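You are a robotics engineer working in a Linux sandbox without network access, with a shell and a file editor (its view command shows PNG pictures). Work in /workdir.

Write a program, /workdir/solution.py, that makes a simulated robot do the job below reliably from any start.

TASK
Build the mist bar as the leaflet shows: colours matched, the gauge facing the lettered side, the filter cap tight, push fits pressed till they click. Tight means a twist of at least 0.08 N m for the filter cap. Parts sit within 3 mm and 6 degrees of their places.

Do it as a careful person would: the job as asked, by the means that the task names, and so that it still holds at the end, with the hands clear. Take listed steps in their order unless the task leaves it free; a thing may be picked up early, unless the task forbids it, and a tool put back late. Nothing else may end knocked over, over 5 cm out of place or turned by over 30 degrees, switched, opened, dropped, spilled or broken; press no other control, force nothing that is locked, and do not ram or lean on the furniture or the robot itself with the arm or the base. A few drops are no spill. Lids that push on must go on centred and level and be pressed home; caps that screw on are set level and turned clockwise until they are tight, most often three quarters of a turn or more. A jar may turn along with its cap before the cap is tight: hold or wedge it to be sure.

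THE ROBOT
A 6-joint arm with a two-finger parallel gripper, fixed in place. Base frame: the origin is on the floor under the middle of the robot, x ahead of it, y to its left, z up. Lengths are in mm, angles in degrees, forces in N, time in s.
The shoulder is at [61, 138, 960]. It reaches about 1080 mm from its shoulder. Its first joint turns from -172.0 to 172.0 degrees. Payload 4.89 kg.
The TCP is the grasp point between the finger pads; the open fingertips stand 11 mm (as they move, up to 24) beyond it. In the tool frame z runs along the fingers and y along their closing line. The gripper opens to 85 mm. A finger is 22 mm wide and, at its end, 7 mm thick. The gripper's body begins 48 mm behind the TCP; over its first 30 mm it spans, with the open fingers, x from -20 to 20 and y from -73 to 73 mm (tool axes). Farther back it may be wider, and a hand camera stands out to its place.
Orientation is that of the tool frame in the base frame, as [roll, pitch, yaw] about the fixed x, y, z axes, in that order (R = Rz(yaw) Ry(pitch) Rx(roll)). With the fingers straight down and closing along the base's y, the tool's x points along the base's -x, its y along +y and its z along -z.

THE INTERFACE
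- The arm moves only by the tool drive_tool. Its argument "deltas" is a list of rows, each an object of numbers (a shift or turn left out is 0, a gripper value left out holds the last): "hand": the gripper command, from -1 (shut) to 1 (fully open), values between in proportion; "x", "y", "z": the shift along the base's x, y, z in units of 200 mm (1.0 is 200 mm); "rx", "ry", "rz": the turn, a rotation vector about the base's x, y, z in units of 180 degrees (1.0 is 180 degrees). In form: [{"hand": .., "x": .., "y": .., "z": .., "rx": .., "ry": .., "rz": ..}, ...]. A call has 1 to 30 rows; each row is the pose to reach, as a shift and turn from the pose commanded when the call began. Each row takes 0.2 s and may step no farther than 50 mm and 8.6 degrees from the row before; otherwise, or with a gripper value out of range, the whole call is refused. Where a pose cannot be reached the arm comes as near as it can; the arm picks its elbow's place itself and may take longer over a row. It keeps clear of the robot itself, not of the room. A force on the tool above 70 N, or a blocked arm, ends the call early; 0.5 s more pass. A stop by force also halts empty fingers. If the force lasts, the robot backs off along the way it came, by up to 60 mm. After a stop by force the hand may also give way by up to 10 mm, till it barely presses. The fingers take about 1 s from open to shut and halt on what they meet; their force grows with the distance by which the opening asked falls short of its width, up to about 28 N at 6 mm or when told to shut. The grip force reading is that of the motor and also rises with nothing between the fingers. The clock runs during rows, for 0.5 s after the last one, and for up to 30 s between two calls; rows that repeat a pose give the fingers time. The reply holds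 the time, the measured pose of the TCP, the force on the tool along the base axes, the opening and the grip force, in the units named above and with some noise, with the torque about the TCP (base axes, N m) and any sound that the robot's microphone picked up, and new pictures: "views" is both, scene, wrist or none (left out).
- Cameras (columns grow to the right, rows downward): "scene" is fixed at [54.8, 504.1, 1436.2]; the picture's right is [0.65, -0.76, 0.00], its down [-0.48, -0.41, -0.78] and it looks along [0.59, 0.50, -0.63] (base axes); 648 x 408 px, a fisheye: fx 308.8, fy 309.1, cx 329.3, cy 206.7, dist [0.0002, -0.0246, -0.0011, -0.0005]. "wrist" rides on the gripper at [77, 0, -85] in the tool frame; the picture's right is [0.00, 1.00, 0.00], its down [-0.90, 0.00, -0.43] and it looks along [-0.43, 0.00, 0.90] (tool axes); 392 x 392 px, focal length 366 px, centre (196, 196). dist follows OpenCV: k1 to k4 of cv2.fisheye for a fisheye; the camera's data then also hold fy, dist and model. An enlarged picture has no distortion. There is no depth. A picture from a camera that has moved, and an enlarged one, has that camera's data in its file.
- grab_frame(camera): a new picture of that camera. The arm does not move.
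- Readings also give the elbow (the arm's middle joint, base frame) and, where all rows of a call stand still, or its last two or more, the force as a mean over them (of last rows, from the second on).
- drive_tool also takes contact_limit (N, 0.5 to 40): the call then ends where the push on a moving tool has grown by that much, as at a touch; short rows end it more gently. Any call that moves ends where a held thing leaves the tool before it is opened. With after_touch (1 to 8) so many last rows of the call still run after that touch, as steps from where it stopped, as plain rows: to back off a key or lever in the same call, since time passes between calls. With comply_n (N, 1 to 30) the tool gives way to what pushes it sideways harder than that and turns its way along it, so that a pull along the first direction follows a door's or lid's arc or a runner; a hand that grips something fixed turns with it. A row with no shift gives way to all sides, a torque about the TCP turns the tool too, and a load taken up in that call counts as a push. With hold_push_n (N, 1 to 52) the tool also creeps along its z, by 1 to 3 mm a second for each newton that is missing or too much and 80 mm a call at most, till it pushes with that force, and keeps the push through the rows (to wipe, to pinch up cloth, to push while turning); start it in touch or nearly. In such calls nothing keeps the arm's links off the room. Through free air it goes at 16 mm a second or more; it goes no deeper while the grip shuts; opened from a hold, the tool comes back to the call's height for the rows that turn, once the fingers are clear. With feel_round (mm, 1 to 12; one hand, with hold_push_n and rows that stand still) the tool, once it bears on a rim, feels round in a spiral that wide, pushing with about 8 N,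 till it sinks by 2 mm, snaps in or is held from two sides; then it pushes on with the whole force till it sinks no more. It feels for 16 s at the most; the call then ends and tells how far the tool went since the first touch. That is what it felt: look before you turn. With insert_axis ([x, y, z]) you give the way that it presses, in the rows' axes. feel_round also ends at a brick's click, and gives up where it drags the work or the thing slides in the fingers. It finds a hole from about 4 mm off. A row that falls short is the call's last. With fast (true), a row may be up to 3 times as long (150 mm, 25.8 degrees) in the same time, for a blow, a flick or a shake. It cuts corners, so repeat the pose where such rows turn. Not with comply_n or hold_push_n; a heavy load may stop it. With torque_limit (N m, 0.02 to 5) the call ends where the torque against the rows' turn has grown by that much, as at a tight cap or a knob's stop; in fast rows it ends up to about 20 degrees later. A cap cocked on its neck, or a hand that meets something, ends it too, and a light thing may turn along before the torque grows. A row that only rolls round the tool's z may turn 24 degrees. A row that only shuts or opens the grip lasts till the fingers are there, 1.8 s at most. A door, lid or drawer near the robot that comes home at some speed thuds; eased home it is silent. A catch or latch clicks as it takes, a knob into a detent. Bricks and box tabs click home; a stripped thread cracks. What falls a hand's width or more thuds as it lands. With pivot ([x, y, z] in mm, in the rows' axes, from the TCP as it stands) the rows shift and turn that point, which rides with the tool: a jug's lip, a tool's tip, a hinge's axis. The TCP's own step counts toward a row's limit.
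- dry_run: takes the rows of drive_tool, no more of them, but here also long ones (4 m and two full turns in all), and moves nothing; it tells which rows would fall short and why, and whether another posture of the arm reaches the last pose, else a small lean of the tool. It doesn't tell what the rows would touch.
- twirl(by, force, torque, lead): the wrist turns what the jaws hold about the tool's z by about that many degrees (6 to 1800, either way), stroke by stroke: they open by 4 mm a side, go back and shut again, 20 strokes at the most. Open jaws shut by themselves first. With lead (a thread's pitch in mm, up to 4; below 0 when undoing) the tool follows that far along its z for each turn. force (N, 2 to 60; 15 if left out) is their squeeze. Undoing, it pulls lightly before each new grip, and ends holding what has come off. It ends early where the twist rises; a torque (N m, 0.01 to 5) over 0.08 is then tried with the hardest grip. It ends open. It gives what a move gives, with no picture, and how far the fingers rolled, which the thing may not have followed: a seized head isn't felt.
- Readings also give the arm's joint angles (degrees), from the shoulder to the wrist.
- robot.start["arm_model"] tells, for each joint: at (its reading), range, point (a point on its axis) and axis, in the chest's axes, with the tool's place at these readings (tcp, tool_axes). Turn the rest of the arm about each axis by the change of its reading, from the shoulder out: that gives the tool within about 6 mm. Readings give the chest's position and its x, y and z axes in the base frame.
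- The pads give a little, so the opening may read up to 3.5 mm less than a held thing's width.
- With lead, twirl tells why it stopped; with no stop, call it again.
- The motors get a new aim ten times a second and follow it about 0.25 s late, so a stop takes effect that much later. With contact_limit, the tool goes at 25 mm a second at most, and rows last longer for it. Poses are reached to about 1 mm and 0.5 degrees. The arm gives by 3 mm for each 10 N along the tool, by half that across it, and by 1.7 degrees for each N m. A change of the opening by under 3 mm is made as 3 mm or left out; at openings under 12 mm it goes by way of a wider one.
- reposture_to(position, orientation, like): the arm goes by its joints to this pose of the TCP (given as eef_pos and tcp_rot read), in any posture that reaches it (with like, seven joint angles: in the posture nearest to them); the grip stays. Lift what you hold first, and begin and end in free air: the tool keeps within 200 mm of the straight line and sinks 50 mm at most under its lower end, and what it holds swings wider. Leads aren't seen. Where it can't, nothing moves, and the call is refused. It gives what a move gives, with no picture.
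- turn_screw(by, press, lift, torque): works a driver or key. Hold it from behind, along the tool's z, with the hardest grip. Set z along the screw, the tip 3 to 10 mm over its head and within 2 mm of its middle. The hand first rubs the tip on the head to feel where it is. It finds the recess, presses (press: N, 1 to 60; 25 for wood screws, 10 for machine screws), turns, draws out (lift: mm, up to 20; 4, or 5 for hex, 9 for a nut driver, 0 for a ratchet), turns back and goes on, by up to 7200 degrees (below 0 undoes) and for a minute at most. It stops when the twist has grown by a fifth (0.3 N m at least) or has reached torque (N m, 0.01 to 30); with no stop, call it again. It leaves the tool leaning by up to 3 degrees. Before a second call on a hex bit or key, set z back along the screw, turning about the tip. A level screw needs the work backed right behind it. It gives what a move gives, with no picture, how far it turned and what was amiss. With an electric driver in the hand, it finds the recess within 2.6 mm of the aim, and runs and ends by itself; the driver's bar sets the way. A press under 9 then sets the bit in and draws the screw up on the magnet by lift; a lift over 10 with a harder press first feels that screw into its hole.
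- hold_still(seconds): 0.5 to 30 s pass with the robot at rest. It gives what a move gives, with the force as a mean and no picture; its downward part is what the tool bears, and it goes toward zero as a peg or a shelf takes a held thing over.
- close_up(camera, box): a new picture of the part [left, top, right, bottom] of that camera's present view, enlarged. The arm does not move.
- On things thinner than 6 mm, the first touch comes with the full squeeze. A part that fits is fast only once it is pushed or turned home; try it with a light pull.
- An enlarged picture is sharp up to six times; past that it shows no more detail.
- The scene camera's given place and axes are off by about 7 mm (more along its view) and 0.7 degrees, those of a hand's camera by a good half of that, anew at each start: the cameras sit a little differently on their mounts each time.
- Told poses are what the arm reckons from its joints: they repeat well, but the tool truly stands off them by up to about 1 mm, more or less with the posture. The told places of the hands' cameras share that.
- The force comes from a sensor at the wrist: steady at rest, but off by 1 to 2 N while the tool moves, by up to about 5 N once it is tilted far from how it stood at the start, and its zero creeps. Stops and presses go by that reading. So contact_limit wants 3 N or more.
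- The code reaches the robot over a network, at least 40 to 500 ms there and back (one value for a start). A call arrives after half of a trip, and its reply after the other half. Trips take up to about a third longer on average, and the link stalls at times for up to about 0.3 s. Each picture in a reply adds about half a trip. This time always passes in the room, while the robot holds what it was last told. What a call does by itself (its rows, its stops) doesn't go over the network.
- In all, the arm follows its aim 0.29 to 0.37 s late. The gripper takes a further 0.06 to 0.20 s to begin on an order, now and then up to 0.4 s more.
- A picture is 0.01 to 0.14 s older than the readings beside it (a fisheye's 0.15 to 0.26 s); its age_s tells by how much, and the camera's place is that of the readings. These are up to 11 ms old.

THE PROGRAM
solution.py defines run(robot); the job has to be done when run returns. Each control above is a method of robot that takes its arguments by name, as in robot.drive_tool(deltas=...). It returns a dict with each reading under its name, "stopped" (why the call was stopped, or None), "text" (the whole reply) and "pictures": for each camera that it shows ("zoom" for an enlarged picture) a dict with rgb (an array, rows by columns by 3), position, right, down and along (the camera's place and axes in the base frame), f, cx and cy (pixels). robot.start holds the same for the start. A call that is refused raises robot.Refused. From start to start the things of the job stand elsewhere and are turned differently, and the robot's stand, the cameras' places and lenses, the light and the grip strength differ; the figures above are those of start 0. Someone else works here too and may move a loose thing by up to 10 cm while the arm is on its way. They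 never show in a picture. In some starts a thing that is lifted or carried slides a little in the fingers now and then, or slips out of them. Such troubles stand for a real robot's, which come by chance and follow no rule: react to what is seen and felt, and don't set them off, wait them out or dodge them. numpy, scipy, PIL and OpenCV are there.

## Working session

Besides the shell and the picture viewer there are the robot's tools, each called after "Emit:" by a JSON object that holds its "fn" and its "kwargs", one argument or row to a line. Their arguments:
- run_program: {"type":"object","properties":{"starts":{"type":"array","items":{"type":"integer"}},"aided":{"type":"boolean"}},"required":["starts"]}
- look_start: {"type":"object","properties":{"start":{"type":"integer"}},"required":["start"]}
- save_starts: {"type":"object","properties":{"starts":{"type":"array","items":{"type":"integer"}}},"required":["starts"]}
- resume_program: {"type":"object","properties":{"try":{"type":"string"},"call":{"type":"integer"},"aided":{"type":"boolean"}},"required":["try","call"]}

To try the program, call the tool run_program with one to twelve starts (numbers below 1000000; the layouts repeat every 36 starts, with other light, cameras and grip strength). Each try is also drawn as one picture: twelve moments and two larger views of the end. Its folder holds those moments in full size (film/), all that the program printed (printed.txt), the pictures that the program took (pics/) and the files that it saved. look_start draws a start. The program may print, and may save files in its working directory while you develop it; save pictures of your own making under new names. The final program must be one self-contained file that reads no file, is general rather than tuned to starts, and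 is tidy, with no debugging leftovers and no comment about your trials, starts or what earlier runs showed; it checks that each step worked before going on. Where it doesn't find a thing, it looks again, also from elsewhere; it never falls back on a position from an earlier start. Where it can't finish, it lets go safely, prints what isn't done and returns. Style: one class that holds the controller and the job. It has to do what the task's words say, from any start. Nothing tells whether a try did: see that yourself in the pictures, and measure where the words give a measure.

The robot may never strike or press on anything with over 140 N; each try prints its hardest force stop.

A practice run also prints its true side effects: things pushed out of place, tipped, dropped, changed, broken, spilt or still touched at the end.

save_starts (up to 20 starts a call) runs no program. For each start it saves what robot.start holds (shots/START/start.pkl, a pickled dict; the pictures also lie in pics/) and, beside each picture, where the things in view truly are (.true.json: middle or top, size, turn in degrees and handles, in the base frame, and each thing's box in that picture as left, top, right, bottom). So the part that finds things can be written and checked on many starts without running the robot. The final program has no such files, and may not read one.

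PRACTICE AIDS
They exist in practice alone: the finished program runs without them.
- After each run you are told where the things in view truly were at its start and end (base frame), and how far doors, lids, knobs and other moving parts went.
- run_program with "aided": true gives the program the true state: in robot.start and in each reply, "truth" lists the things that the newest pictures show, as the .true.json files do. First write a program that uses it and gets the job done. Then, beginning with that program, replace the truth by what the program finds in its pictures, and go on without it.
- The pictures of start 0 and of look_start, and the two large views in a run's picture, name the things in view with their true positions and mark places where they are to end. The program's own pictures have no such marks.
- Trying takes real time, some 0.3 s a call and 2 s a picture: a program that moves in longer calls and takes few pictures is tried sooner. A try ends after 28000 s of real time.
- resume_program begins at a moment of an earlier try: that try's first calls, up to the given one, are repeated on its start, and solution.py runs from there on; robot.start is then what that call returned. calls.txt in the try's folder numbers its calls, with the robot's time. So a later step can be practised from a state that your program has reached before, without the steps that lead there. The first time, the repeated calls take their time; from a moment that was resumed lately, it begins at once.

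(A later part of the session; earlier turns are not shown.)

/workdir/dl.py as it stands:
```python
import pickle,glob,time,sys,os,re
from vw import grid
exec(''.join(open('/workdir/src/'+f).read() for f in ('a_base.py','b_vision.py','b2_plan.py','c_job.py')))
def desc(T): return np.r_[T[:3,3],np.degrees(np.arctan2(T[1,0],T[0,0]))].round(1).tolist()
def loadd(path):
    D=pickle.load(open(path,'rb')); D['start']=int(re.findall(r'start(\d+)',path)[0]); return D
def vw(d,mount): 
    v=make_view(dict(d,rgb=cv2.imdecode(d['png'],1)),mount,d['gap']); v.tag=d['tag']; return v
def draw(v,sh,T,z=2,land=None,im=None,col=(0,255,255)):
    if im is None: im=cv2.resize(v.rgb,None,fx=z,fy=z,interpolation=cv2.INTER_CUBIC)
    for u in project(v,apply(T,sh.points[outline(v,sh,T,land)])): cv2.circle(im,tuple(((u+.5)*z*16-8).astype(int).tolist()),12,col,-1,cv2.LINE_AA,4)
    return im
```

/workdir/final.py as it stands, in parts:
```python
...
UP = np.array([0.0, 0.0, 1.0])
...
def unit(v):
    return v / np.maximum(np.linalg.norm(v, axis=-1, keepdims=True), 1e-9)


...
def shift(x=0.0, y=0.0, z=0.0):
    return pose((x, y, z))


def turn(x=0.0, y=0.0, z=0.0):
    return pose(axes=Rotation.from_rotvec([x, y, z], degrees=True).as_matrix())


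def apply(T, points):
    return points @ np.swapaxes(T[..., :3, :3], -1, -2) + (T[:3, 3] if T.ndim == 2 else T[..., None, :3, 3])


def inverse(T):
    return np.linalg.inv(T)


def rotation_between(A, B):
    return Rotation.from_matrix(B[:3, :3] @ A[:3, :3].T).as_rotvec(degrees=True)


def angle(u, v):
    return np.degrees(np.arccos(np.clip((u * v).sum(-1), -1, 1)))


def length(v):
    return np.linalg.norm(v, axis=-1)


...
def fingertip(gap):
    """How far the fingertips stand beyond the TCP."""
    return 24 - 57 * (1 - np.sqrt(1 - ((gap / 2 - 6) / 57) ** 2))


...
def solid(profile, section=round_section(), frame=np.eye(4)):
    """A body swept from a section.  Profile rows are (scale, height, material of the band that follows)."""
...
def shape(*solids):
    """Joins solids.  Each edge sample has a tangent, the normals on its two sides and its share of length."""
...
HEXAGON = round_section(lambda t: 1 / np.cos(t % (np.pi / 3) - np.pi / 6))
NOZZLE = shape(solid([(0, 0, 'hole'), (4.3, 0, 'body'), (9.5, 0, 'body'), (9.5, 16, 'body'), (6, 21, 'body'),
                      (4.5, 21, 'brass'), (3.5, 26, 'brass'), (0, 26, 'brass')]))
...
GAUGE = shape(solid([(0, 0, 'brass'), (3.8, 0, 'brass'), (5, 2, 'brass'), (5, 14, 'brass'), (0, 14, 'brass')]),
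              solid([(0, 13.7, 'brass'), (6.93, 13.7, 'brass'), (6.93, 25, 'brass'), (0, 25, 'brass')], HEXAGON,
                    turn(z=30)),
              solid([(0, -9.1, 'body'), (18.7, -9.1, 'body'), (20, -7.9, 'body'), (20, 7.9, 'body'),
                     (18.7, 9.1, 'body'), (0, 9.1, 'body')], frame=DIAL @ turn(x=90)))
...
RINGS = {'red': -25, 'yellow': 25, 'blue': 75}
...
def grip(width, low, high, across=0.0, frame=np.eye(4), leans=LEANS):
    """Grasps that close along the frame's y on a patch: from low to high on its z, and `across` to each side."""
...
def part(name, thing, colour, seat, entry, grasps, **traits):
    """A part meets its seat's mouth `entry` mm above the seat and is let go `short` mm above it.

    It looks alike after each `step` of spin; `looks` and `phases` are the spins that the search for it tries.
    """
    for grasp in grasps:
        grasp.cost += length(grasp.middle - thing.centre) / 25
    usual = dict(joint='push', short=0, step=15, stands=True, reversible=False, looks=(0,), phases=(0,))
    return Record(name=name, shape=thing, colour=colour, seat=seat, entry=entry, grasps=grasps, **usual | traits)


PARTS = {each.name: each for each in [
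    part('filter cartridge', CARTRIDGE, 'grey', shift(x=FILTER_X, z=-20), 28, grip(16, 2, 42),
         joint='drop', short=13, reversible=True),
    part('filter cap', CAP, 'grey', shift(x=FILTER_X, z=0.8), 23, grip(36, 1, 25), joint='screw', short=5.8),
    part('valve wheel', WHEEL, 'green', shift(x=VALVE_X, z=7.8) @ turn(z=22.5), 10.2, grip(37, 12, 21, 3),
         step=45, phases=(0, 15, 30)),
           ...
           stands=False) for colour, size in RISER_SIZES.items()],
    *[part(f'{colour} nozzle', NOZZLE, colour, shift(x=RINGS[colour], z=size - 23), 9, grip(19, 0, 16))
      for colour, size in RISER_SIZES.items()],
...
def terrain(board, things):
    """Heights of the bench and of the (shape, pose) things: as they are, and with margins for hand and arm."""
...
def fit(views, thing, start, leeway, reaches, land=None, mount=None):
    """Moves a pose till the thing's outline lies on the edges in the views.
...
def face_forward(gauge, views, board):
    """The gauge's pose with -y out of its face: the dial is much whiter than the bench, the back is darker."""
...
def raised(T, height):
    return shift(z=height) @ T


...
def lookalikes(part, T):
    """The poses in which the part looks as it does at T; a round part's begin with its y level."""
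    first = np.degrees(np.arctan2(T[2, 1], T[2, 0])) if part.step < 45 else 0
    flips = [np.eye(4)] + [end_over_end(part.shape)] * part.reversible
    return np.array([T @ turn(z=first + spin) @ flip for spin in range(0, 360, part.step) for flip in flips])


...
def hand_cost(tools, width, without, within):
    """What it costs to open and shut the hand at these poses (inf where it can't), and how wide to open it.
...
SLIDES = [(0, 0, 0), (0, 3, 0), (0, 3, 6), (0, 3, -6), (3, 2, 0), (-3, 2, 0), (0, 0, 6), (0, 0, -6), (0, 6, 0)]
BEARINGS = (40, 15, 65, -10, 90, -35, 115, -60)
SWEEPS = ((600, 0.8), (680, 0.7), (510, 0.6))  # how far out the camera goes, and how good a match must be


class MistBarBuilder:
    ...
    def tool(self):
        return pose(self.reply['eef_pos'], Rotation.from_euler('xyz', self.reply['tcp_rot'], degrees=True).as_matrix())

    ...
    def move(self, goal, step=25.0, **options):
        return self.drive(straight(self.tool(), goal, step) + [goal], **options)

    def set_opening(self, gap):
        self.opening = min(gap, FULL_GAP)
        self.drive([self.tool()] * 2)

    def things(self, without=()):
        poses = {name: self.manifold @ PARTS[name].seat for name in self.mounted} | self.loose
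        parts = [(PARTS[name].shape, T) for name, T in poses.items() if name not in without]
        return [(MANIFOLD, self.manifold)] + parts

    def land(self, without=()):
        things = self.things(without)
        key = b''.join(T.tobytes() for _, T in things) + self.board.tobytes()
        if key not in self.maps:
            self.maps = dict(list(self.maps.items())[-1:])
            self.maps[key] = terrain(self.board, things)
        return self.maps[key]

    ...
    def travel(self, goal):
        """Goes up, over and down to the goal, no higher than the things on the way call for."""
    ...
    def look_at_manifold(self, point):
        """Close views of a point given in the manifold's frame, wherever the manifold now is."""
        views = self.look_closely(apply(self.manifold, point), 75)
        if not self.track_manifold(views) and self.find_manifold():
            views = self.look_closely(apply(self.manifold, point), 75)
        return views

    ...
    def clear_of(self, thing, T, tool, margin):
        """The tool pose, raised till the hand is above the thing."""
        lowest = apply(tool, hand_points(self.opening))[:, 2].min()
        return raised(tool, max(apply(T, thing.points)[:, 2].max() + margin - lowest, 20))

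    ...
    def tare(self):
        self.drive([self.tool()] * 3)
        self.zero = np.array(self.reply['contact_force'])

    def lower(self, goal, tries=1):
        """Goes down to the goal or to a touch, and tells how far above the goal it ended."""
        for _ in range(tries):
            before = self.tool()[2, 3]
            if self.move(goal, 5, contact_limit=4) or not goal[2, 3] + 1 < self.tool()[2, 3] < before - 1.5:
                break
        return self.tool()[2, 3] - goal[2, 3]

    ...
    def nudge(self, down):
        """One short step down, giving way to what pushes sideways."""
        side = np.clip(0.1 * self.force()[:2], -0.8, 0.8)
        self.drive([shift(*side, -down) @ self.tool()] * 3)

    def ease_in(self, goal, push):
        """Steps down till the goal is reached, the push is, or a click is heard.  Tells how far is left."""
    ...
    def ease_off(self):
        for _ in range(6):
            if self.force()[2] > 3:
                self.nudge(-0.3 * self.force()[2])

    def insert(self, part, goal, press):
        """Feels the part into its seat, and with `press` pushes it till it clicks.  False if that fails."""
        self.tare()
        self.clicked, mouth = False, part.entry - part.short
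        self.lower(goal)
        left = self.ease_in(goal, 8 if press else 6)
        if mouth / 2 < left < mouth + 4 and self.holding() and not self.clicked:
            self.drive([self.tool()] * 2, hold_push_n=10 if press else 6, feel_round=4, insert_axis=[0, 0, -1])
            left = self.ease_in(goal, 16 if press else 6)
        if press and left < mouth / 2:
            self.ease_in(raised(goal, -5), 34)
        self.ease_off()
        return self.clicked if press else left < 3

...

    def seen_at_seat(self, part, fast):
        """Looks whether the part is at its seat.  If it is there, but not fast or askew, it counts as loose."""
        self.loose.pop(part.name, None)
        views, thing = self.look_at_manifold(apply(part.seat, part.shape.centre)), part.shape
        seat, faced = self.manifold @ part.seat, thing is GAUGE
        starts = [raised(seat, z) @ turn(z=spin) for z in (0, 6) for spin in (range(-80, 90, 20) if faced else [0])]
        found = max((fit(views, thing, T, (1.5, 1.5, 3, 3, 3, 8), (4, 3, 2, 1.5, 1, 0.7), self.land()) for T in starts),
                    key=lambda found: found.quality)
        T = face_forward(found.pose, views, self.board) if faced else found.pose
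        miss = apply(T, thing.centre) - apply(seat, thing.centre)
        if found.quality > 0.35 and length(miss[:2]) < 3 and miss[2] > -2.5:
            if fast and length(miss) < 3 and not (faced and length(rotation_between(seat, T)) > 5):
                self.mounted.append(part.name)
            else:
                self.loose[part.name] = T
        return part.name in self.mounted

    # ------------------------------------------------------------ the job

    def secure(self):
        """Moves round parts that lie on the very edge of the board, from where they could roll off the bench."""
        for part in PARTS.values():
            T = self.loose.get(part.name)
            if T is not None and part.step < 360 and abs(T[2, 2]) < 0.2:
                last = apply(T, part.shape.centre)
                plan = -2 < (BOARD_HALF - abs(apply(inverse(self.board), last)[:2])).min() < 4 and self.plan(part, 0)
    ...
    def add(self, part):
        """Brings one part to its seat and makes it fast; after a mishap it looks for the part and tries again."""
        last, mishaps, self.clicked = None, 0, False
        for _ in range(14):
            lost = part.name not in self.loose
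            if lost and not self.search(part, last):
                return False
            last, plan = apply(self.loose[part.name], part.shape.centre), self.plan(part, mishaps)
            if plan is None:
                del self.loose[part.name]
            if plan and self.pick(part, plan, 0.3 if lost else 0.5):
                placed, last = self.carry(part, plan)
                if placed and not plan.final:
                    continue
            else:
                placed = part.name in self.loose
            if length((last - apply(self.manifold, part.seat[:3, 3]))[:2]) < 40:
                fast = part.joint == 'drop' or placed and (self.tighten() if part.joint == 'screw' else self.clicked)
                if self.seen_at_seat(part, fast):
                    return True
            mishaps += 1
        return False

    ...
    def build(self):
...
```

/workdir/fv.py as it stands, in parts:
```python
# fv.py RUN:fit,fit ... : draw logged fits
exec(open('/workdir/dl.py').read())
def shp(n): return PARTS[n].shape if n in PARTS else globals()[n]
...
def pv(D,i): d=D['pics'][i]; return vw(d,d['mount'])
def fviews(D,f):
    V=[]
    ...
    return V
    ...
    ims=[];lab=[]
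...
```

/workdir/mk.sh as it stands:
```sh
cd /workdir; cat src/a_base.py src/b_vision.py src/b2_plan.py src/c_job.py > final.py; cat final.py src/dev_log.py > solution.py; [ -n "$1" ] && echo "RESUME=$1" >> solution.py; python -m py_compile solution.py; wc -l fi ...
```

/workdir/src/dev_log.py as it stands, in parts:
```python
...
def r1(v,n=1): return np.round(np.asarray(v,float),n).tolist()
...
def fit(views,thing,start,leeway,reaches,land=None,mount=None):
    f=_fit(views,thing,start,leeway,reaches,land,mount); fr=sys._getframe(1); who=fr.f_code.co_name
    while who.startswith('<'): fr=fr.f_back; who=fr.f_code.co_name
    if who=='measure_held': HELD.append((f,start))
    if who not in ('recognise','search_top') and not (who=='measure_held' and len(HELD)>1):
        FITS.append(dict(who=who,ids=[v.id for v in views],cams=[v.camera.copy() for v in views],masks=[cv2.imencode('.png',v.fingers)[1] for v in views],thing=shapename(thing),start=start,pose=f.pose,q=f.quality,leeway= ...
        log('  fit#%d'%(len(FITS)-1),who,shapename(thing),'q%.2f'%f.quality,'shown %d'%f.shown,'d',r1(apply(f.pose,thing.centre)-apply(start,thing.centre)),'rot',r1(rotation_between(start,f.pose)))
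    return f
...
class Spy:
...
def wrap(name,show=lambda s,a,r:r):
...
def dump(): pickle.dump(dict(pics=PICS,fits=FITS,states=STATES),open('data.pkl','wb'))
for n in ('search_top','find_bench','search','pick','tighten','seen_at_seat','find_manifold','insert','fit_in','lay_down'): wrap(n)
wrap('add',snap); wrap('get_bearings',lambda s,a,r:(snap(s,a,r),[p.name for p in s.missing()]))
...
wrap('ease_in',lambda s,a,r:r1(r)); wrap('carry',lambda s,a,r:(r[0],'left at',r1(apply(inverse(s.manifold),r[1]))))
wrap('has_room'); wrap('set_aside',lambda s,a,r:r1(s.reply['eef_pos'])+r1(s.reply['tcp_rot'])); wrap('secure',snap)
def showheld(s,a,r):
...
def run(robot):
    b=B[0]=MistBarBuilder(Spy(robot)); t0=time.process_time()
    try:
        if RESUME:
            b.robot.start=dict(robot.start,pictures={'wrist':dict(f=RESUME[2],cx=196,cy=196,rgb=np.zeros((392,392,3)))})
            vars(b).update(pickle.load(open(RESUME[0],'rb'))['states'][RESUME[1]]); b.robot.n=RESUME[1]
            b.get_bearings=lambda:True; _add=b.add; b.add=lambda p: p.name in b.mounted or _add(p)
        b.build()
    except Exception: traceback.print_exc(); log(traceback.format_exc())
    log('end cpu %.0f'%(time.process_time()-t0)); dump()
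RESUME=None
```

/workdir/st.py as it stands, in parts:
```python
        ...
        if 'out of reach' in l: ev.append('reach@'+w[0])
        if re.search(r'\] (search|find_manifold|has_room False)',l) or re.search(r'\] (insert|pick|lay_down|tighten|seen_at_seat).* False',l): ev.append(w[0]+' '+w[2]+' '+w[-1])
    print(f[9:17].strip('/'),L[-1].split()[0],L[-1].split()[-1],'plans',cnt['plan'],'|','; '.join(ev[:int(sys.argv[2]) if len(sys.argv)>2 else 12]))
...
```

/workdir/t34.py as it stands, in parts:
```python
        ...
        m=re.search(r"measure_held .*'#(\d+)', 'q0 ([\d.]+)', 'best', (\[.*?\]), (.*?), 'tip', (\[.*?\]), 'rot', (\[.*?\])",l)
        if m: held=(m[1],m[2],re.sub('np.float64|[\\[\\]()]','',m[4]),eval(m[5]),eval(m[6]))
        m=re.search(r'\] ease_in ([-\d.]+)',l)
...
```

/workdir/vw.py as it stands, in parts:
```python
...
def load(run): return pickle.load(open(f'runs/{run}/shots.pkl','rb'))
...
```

View /workdir/tmp/a.png

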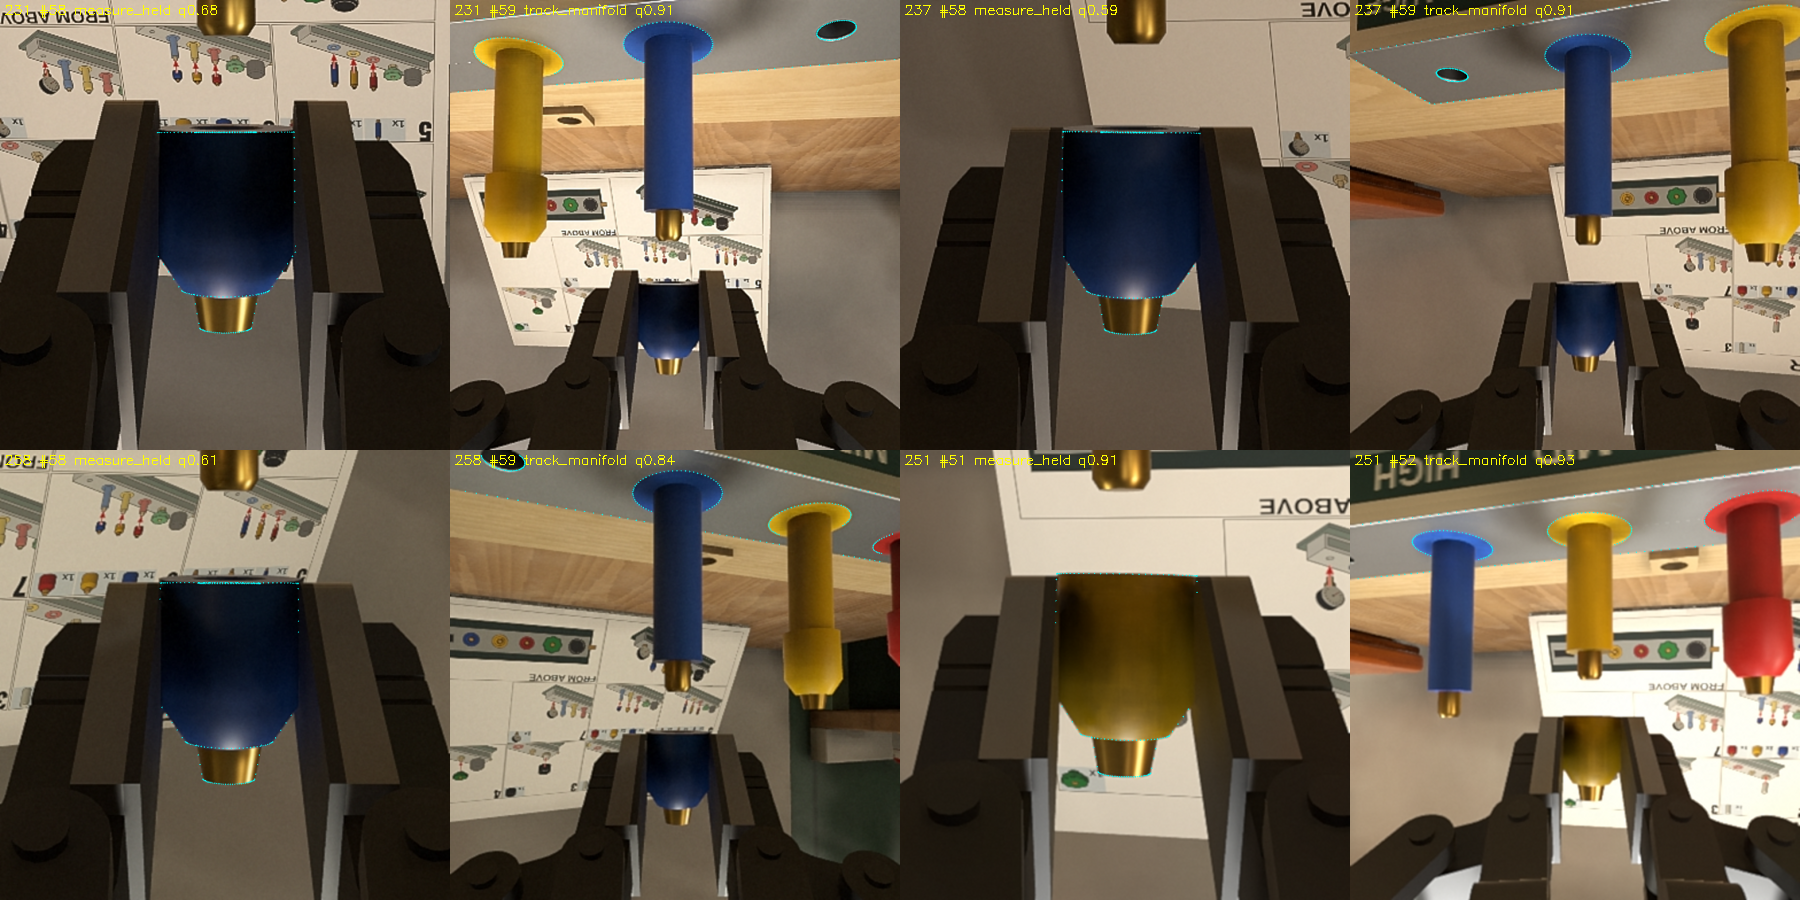

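```bash
cd /workdir && cat > t35.py <<'E'
exec(open('/workdir/fv.py').read().split("if __name__")[0])
N2 = shape(solid([(0, 0, 'hole'), (4.3, 0, 'foot'), (9.5, 0, 'body'), (9.5, 16, 'body'), (6, 21, 'body'),
                      (4.5, 21, 'brass'), (3.5, 26, 'brass'), (0, 26, 'brass')]))
def held(view,thing,known,pen=0.035):
    pads = shift(z=fingertip(19) - 8)
    leeway, reaches = (1.5, 0.5, 1.5, 1, 3, 1), (4, 3, 2, 1.5, 1, 0.7, 0.5)
    fits = [fit([view], thing, known, (0.3, 0.5, 0.3, 1, 0.5, 1), reaches[3:]), fit([view], thing, known, leeway, reaches)]
    fits += [fit([view], thing, shift(x, 0, z) @ pads @ turn(y=swung) @ inverse(pads) @ known, leeway, reaches[2:]) for x, z, swung in SLIDES]
    merits = [found.quality - min(pen * length((found.pose - known)[:3, 3]), 0.13) for found in fits]
    f=fits[np.argmax(merits)]; return '%.2f>%.2f %s %.0f'%(fits[0].quality,f.quality,(f.pose-known)[:3,3].round(1).tolist(),rotation_between(known,f.pose)[1]),length((f.pose-known)[:3,3])
for r in sorted(sum([glob.glob('runs/%s_*'%a) for a in sys.argv[1:]],[])):
    D=pickle.load(open(r+'/data.pkl','rb'))
    for k,f in enumerate(D['fits']):
        if f['who']=='measure_held' and 'nozzle' in f['thing']:
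            v=fviews(D,f)[0]; a=angle(unit(v.camera[:3,3]-f['start'][:3,3]),f['start'][:3,2])
            if 75<a<125 or length((f['pose']-f['start'])[:3,3])>2:
                print(r[5:8],r[14:],k,'view %d'%a,held(v,NOZZLE,f['start'])[0],'|',held(v,N2,f['start'])[0],flush=True)
E
(python t35.py 019 020 > tmp/o1.txt 2>&1 & python t35.py 021 025 > tmp/o2.txt 2>&1; wait); cat tmp/o1.txt tmp/o2.txt | cut -c1-150 | sort -k5 -n | head -70
```

```text
019 227 57 view 8 0.35>0.53 [-0.8, -0.8, -1.7] 0 | 0.35>0.53 [-0.8, -0.8, -1.7] 0
020 248 43 view 75 0.73>0.77 [-0.3, 0.9, 0.2] 2 | 0.73>0.77 [-0.3, 0.9, 0.2] 2
020 243 51 view 77 0.76>0.79 [-0.2, 0.5, 0.3] 1 | 0.76>0.79 [-0.2, 0.5, 0.3] 1
020 240 59 view 78 0.86>0.90 [-0.3, 0.3, -1.5] 2 | 0.86>0.90 [-0.3, 0.3, -1.5] 2
021 250 57 view 78 0.80>0.83 [-0.6, -0.8, -0.5] 2 | 0.80>0.83 [-0.6, -0.8, -0.5] 2
021 252 51 view 78 0.78>0.78 [-0.2, -0.4, -0.0] 0 | 0.78>0.78 [-0.2, -0.4, -0.0] 0
025 3032 46 view 78 0.85>0.87 [-0.2, -0.4, -0.2] 1 | 0.85>0.87 [-0.2, -0.4, -0.2] 1
025 3032 52 view 78 0.82>0.82 [-0.7, -0.1, -0.3] -0 | 0.82>0.82 [-0.7, -0.1, -0.3] -0
020 239 55 view 79 0.91>0.91 [-0.6, -0.1, -0.5] 1 | 0.91>0.91 [-0.6, -0.1, -0.5] 1
020 242 54 view 79 0.87>0.88 [-0.4, 0.1, -0.2] 0 | 0.87>0.88 [-0.4, 0.1, -0.2] 0
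020 242 60 view 79 0.78>0.85 [0.5, -0.3, -0.8] -0 | 0.78>0.85 [0.5, -0.3, -0.8] -0
020 244 51 view 79 0.89>0.90 [0.3, 0.3, -0.4] 0 | 0.89>0.90 [0.3, 0.3, -0.4] 0
025 3037 44 view 80 0.80>0.80 [0.2, -0.1, 0.3] -0 | 0.80>0.80 [0.2, -0.1, 0.3] -0
020 248 49 view 81 0.72>0.76 [-1.1, 0.5, 0.0] -1 | 0.72>0.76 [-1.1, 0.5, 0.0] -1
025 3027 43 view 82 0.95>0.98 [-0.5, 0.4, 0.4] -0 | 0.95>0.98 [-0.5, 0.4, 0.4] -0
025 3029 40 view 82 0.96>0.98 [-0.5, 0.4, 0.1] -0 | 0.96>0.98 [-0.5, 0.4, 0.1] -0
025 3034 55 view 82 0.89>0.92 [-1.1, 0.1, -0.2] 0 | 0.89>0.92 [-1.1, 0.1, -0.2] 0
019 234 58 view 83 0.85>0.90 [0.3, 0.7, 0.7] 1 | 0.85>0.90 [0.3, 0.7, 0.7] 1
021 255 49 view 83 0.70>0.87 [-0.4, 1.0, 1.2] -6 | 0.70>0.87 [-0.4, 1.0, 1.2] -6
021 258 42 view 83 0.95>0.99 [-0.1, -0.0, 0.7] 6 | 0.95>0.99 [-0.1, -0.0, 0.7] 6
025 3026 50 view 83 0.87>0.89 [-0.9, 0.4, 0.2] -0 | 0.87>0.89 [-0.9, 0.4, 0.2] -0
019 227 51 view 84 0.83>0.92 [0.2, 0.1, -1.1] 2 | 0.83>0.84 [-0.3, 0.4, -0.6] 0
019 231 52 view 84 0.84>0.91 [-0.0, -0.4, -0.6] -1 | 0.84>0.91 [-0.0, -0.4, -0.6] -1
019 232 44 view 84 0.87>0.90 [0.1, 0.0, 0.4] -0 | 0.87>0.90 [0.1, 0.0, 0.4] -0
020 240 41 view 84 0.89>0.93 [-0.5, 0.6, 0.8] -6 | 0.89>0.93 [-0.5, 0.6, 0.8] -6
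020 240 43 view 84 0.89>0.89 [0.1, -0.1, 0.2] 0 | 0.89>0.89 [0.1, -0.1, 0.2] 0
020 242 46 view 84 0.93>0.94 [-0.4, 0.9, -0.3] -0 | 0.93>0.94 [-0.4, 0.9, -0.3] -0
020 245 52 view 84 0.86>0.91 [0.3, 0.3, -1.0] 3 | 0.86>0.88 [-0.5, 0.4, -0.1] 1
021 255 57 view 84 0.96>0.98 [-0.9, -0.4, -0.1] 0 | 0.96>0.98 [-0.9, -0.4, -0.1] 0
025 3029 48 view 84 0.89>0.90 [-0.5, -0.2, -0.4] 0 | 0.89>0.90 [-0.5, -0.2, -0.4] 0
020 248 41 view 85 0.91>0.97 [-0.4, -0.2, 0.9] -6 | 0.91>0.97 [-0.4, -0.2, 0.9] -6
021 253 49 view 85 0.87>0.90 [-0.0, 0.8, -0.2] 0 | 0.87>0.90 [-0.0, 0.8, -0.2] 0
025 3027 51 view 85 0.93>0.96 [-0.7, 0.2, 0.5] 0 | 0.93>0.96 [-0.7, 0.2, 0.5] 0
021 251 51 view 90 0.91>0.93 [-0.2, 0.4, 0.6] -2 | 0.89>0.93 [-0.2, 0.4, 0.6] -2
025 3034 49 view 91 0.80>0.80 [-0.3, 0.5, 0.1] -0 | 0.76>0.81 [-0.5, 0.5, 0.4] -1
025 3054 42 view 91 0.78>0.84 [0.1, -1.1, 0.1] -1 | 0.78>0.82 [0.1, -1.1, 0.2] -1
025 3054 48 view 91 0.76>0.90 [-1.1, -0.7, 0.6] -2 | 0.74>0.88 [-1.0, -0.7, 0.5] -2
025 3054 54 view 91 0.77>0.86 [0.4, -0.5, -1.1] -1 | 0.75>0.86 [0.4, -0.5, -1.1] -1
019 229 51 view 92 0.65>0.88 [-1.6, -0.9, 1.6] -2 | 0.69>0.88 [-1.6, -0.9, 1.5] -2
019 234 43 view 92 0.66>0.82 [-3.3, 0.8, 3.6] -2 | 0.60>0.80 [-3.2, 0.8, 3.5] -3
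020 237 58 view 92 0.59>0.85 [-2.4, 0.7, 2.4] -3 | 0.70>0.83 [-2.3, 0.7, 2.4] -3
021 249 42 view 92 0.73>0.85 [-1.8, 0.4, 1.1] -3 | 0.73>0.83 [-1.7, 0.4, 1.1] -3
019 231 58 view 93 0.68>0.81 [-3.2, -0.5, 2.8] -4 | 0.71>0.71 [-0.5, -0.3, -0.2] 0
019 232 50 view 93 0.69>0.85 [-2.5, -0.1, 3.0] -3 | 0.72>0.83 [-2.3, -0.2, 2.6] -3
020 239 47 view 93 0.73>0.83 [-2.4, 0.6, 1.9] -4 | 0.70>0.79 [-2.2, 0.6, 1.8] -4
021 258 58 view 93 0.61>0.80 [-3.1, 0.5, 2.2] -3 | 0.68>0.69 [-0.7, 0.6, -0.3] 0
019 235 41 view 94 0.76>0.76 [-0.4, 0.0, -0.2] -0 | 0.78>0.78 [-0.5, -0.0, -0.2] 0
019 236 56 view 101 0.81>0.82 [-0.0, -0.6, 0.5] 1 | 0.81>0.82 [0.1, -0.6, 0.5] 1
021 252 49 view 101 0.75>0.81 [-0.6, 0.0, 0.2] 6 | 0.77>0.81 [-0.4, -0.0, 0.1] 3
025 3046 49 view 110 0.85>0.85 [0.0, -0.1, 0.1] 1 | 0.79>0.80 [0.1, -0.0, 0.2] 0
025 3038 46 view 114 0.76>0.85 [-0.4, -0.9, 0.2] 3 | 0.78>0.79 [-0.4, -0.8, 0.4] 0
019 225 49 view 120 0.72>0.81 [-0.7, 0.2, -0.8] 2 | 0.77>0.77 [-0.4, 0.3, -0.6] 0
019 225 41 view 121 0.69>0.79 [-0.9, -0.2, -0.6] 3 | 0.75>0.76 [-0.9, -0.2, 0.0] 0
020 243 49 view 121 0.68>0.81 [0.1, 0.9, -1.7] 2 | 0.71>0.78 [0.1, 0.9, -1.3] -0
019 228 56 view 122 0.64>0.69 [-1.1, 0.9, -0.1] 1 | 0.67>0.74 [-1.4, 1.0, 0.7] -1
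019 229 63 view 122 0.73>0.80 [-0.1, 0.2, -0.8] 2 | 0.77>0.80 [-0.4, 0.2, 0.2] -0
019 234 55 view 122 0.75>0.82 [-0.7, 0.1, -0.6] 2 | 0.79>0.80 [-0.8, 0.1, -0.0] 0
025 3026 42 view 122 0.74>0.81 [0.1, 0.5, -0.4] 2 | 0.77>0.77 [0.1, 0.5, 0.2] 0
019 231 44 view 123 0.74>0.81 [-0.7, -0.6, -0.7] 2 | 0.78>0.79 [-0.7, -0.6, -0.2] -0
019 235 53 view 123 0.73>0.83 [-0.4, -0.0, -1.1] 2 | 0.75>0.76 [-0.5, -0.0, -0.4] -0
020 239 53 view 123 0.76>0.83 [-0.2, -0.0, -0.1] 2 | 0.79>0.79 [0.1, -0.0, 0.1] -0
020 240 57 view 123 0.76>0.82 [0.1, -0.5, -0.3] 2 | 0.79>0.79 [0.1, -0.5, 0.2] 0
020 242 52 view 123 0.73>0.82 [0.1, -0.0, -1.4] 4 | 0.75>0.80 [0.0, -0.1, -0.8] 1
021 250 47 view 123 0.74>0.81 [0.3, -0.6, -0.2] 2 | 0.77>0.78 [0.2, -0.7, 0.3] 0
021 277 47 view 123 0.73>0.81 [0.1, -0.0, -0.7] 2 | 0.76>0.78 [0.1, -0.0, -0.2] -0
025 3028 41 view 123 0.71>0.79 [0.2, -1.5, -0.1] 2 | 0.76>0.77 [0.1, -1.6, 0.4] 0
025 3028 55 view 123 0.73>0.81 [0.4, -0.7, -0.8] 2 | 0.77>0.78 [0.3, -0.7, -0.2] 0
025 3029 54 view 123 0.71>0.81 [-1.1, 0.4, -1.1] 2 | 0.77>0.77 [-1.2, 0.4, -0.6] 0
025 3046 41 view 123 0.78>0.83 [-0.3, 0.4, -0.1] 1 | 0.79>0.80 [-0.4, 0.3, 0.4] -0
021 258 50 view 124 0.73>0.82 [-0.1, -0.4, -0.6] 3 | 0.77>0.77 [-0.1, -0.4, 0.0] 0
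```

```bash
cd /workdir && python - <<'E'
p='src/a_base.py'; s=open(p).read()
s=s.replace("(0, 0, 'hole'), (4.3, 0, 'body'), (9.5, 0, 'body')","(0, 0, 'hole'), (4.3, 0, 'foot'), (9.5, 0, 'body')")
s=s.replace("""    usual = dict(joint='push', short=0, step=15, stands=True, reversible=False, looks=(0,), phases=(0,))""",
"""    usual = dict(joint='push', short=0, step=15, stands=True, reversible=False, rocks=False, looks=(0,), phases=(0,))""")
s=s.replace("""shift(x=RINGS[colour], z=size - 23), 9, grip(19, 0, 16))""","""shift(x=RINGS[colour], z=size - 23), 9, grip(19, 0, 16), rocks=True)""")
s=s.replace("""    It looks alike after each `step` of spin; `looks` and `phases` are the spins that the search for it tries.
""","""    It looks alike after each `step` of spin; `looks` and `phases` are the spins that the search for it tries.
    One that `rocks` has so much play on its seat that it can click home while leaning.
""")
open(p,'w').write(s)

p='src/c_job.py'; s=open(p).read()
s=s.replace("""        self.clicked, mouth = False, part.entry - part.short
        self.lower(goal)
        left = self.ease_in(goal, 8 if press else 6)
        if mouth / 2 < left < mouth + 4 and""","""        self.clicked = False
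        self.lower(goal)
        left = self.ease_in(goal, 8 if press else 6)
        if ENTERED < left < part.entry - part.short + 4 and""")
s=s.replace("if press and left < mouth / 2:","if press and left < ENTERED:")
s=s.replace("""SWEEPS = ((600, 0.8), (680, 0.7), (510, 0.6))  # how far out the camera goes, and how good a match must be
""","""SWEEPS = ((600, 0.8), (680, 0.7), (510, 0.6))  # how far out the camera goes, and how good a match must be
ENTERED = 7.0  # a part that comes this near to its seat is past the rim
""")
a=s.index("    def seen_at_seat("); b=s.index("    # ------------------------------------------------------------ the job")
s=s[:a]+'''    def straighten(self, part, T):
        """Squeezes a part that leans on its seat between the flat pads, along its lean, and presses it down."""
        seats = lookalikes(part, self.manifold @ part.seat)
        tools = (seats[:, None] @ np.array([grasp.pose for grasp in part.grasps])).reshape(-1, 4, 4)
        within = terrain(self.board, self.things() + [(part.shape, T)])
        cost, openings = hand_cost(tools, part.grasps[0].width, self.land(), within)
        cost += np.resize([grasp.cost for grasp in part.grasps], len(cost)) - 30 * abs(tools[:, :2, 1] @ unit(T[:2, 2]))
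        if np.isinf(cost.min()):
            return
        goal, opening = tools[cost.argmin()], openings[cost.argmin()]
        self.opening = opening
        self.travel(self.clear_of(part.shape, T, goal, 10))
        self.tare()
        if self.lower(goal, 3) < 2.5:
            self.set_opening(0)
            for _ in range(3):
                self.nudge(2.0)
            self.ease_off()
            self.set_opening(opening)
        self.move(self.clear_of(part.shape, T, self.tool(), 12), 12)

    def look_at_seat(self, part):
        """The part's pose, if it is seen on or just over its seat."""
        views, thing = self.look_at_manifold(apply(part.seat, part.shape.centre)), part.shape
        seat, faced = self.manifold @ part.seat, thing is GAUGE
        starts = [raised(seat, z) @ turn(z=spin) for z in (0, 6) for spin in (range(-80, 90, 20) if faced else [0])]
        found = max((fit(views, thing, T, (1.5, 1.5, 3, 3, 3, 8), (4, 3, 2, 1.5, 1, 0.7), self.land()) for T in starts),
                    key=lambda found: found.quality)
        miss = apply(found.pose, thing.centre) - apply(seat, thing.centre)
        if found.quality < 0.35 or length(miss[:2]) > 3.5 or miss[2] < -2.5:
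            return None
        return face_forward(found.pose, views, self.board) if faced else found.pose

    def confirm(self, part, fast):
        """Checks that the part sits right.  If it is at its seat, but not fast or askew, it counts as loose."""
        self.loose.pop(part.name, None)
        T = self.look_at_seat(part)
        for _ in range(3):
            if fast and part.rocks and T is not None and angle(T[:3, 2], UP) > 2.5:
                self.straighten(part, T)
                T = self.look_at_seat(part)
        if T is None:
            return False
        seat, centre = self.manifold @ part.seat, part.shape.centre
        askew = length(rotation_between(seat, T)) if part.shape is GAUGE else angle(T[:3, 2], UP)
        if fast and askew < 5 and length(apply(T, centre) - apply(seat, centre)) < 3:
            self.mounted.append(part.name)
        else:
            self.loose[part.name] = T
        return part.name in self.mounted

'''+s[b:]
s=s.replace("self.seen_at_seat(part, fast)","self.confirm(part, fast)")
open(p,'w').write(s)

p='src/dev_log.py'; s=open(p).read()
s=s.replace("'seen_at_seat',","'confirm','straighten',")
s=s.replace("    if who=='measure_held': HELD","    if who=='look_at_seat': who='seen_at_seat'\n    if who=='measure_held': HELD")
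s=s.replace("wrap('has_room');","wrap('look_at_seat',lambda s,a,r:None if r is None else 'lean %.1f'%angle(r[:3,2],UP)); wrap('has_room');")
s=s.replace("""        b.build()
""","""        b.build()
        if not RESUME:
            out=[]
            for n in [n for n in b.mounted if 'nozzle' in n]:
                b.mounted.remove(n); T=b.look_at_seat(PARTS[n]); b.mounted.append(n); out.append(None if T is None else r1(angle(T[:3,2],UP)))
            print('final leans',out)
""")
open(p,'w').write(s)
E
sed -i 's/seen_at_seat)\.\* False/seen_at_seat|confirm).* False/; s/(search|find_manifold|has_room False)/(search|straighten|find_manifold|has_room False)/' st.py
sh mk.sh && awk 'length>120' final.py && cat >> solution.py <<'E'
def run(robot):
    b=B[0]=MistBarBuilder(Spy(robot))
    b.robot.start=dict(robot.start,pictures={'wrist':dict(f=D0['pics'][0]['f'],cx=196,cy=196,rgb=np.zeros((392,392,3)))})
    vars(b).update(D0['states'][263]); b.robot.n=263; part=PARTS['red nozzle']; b.mounted.remove(part.name)
    try: print(b.confirm(part,True))
    except Exception: traceback.print_exc()
    dump()
D0=pickle.load(open('/workdir/runs/025_start3038/data.pkl','rb'))
E
```

```text
1540 final.py
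```

Emit:
{"fn": "resume_program", "kwargs": {
  "try": "025_start3038",
  "call": 263
}}

```text
start 3038: the program ran to its end; ended at 781 s after 21 calls; force stops 0; side effects: none; picture: runs/027_start3038/film.png
truly, at the start (base frame, mm): mist bar manifold middle [578.0, 518.0, 760.0], turned -45.0 degrees; filter cartridge middle [259.0, 660.0, 754.0], turned 156.0 degrees; riser pipe middle [713.0, 288.0, 739.0], turned -170.0 degrees; mist nozzle middle [825.0, 342.0, 741.0], turned -102.0 degrees; riser pipe middle [759.0, 301.0, 763.0], turned -45.0 degrees; mist nozzle middle [554.0, 311.0, 729.0], turned 0.0 degrees; riser pipe middle [801.0, 259.0, 769.0], turned -45.0 degrees; mist nozzle middle [749.0, 220.0, 741.0], turned -125.0 degrees; filter cap middle [274.0, 579.0, 735.0], turned 106.0 degrees; valve wheel middle [570.0, 684.0, 743.0], turned 126.0 degrees; pressure gauge middle [356.0, 512.0, 737.0], turned 40.0 degrees; mist bar board middle [589.0, 521.0, 732.0], turned -45.0 degrees
truly, at the end (base frame, mm): mist bar manifold middle [577.0, 518.0, 760.0], turned -45.0 degrees; riser pipe middle [563.0, 532.0, 782.0], turned -96.0 degrees; mist nozzle middle [563.0, 532.0, 811.0], turned 93.0 degrees; riser pipe middle [599.0, 497.0, 788.0], turned -30.0 degrees; mist nozzle middle [554.0, 311.0, 729.0], turned 0.0 degrees; riser pipe middle [635.0, 462.0, 794.0], turned -36.0 degrees; filter cap middle [492.0, 602.0, 786.0], turned 91.0 degrees; valve wheel middle [528.0, 567.0, 789.0], turned 45.0 degrees; pressure gauge middle [356.0, 512.0, 736.0], turned 41.0 degrees; mist bar board middle [589.0, 521.0, 732.0], turned -45.0 degrees; mist bar leaflet middle [863.0, 841.0, 853.0], turned -57.0 degrees
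True
```

```bash
cd /workdir && tr -d ",'" < runs/027_start3038/log.txt | sed 's/np.float64//g; s/ \+/ /g' | cut -c1-150 | head -50
```

```text
 743.0 fit#0 track_manifold MANIFOLD_TOP q0.89 shown 1061 d [0.1 0.2 -0.2] rot [-0.0 -0.0 -0.0]
 743.0 fit#1 seen_at_seat red nozzle q0.79 shown 264 d [0.1 1.8 1.1] rot [-9.8 0.5 -1.1]
 743.0 fit#2 seen_at_seat red nozzle q0.80 shown 265 d [0.1 1.8 -4.8] rot [-9.9 0.2 -4.7]
 743.0 [268] look_at_seat red nozzle lean 9.9
 754.2 [271] lower (-0.4 F [0.0 -0.4 0.1] gap 34.8)
 757.0 [273] nudge (z [562.9 532.2 823.9] F [-0.7 -0.6 4.2])
 758.6 [274] nudge (z [562.9 532.2 823.6] F [-1.6 -1.2 7.7])
 759.9 [275] nudge (z [562.6 531.8 822.8] F [-2.2 -1.8 10.6])
 761.2 [276] nudge (z [562.4 531.7 822.8] F [1.3 0.9 3.8])
 762.6 [277] nudge (z [562.5 531.8 822.8] F [0.1 -0.2 2.6])
 765.9 [279] straighten red nozzle None
 780.4 fit#3 track_manifold MANIFOLD_TOP q0.87 shown 1064 d [0.0 -0.2 -0.4] rot [-0.0 -0.0 0.0]
 780.4 fit#4 seen_at_seat red nozzle q0.74 shown 262 d [-0.0 0.1 0.0] rot [-0.1 0.1 -6.6]
 780.4 fit#5 seen_at_seat red nozzle q0.74 shown 261 d [-0.0 0.1 -6.0] rot [-0.1 0.1 -6.8]
 780.4 [284] look_at_seat red nozzle lean 0.1
 780.4 [284] confirm red nozzle True
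```

```bash
cd /workdir && sh mk.sh && cp final.py tmp/final_v7.py
```

```text
1540 final.py
```

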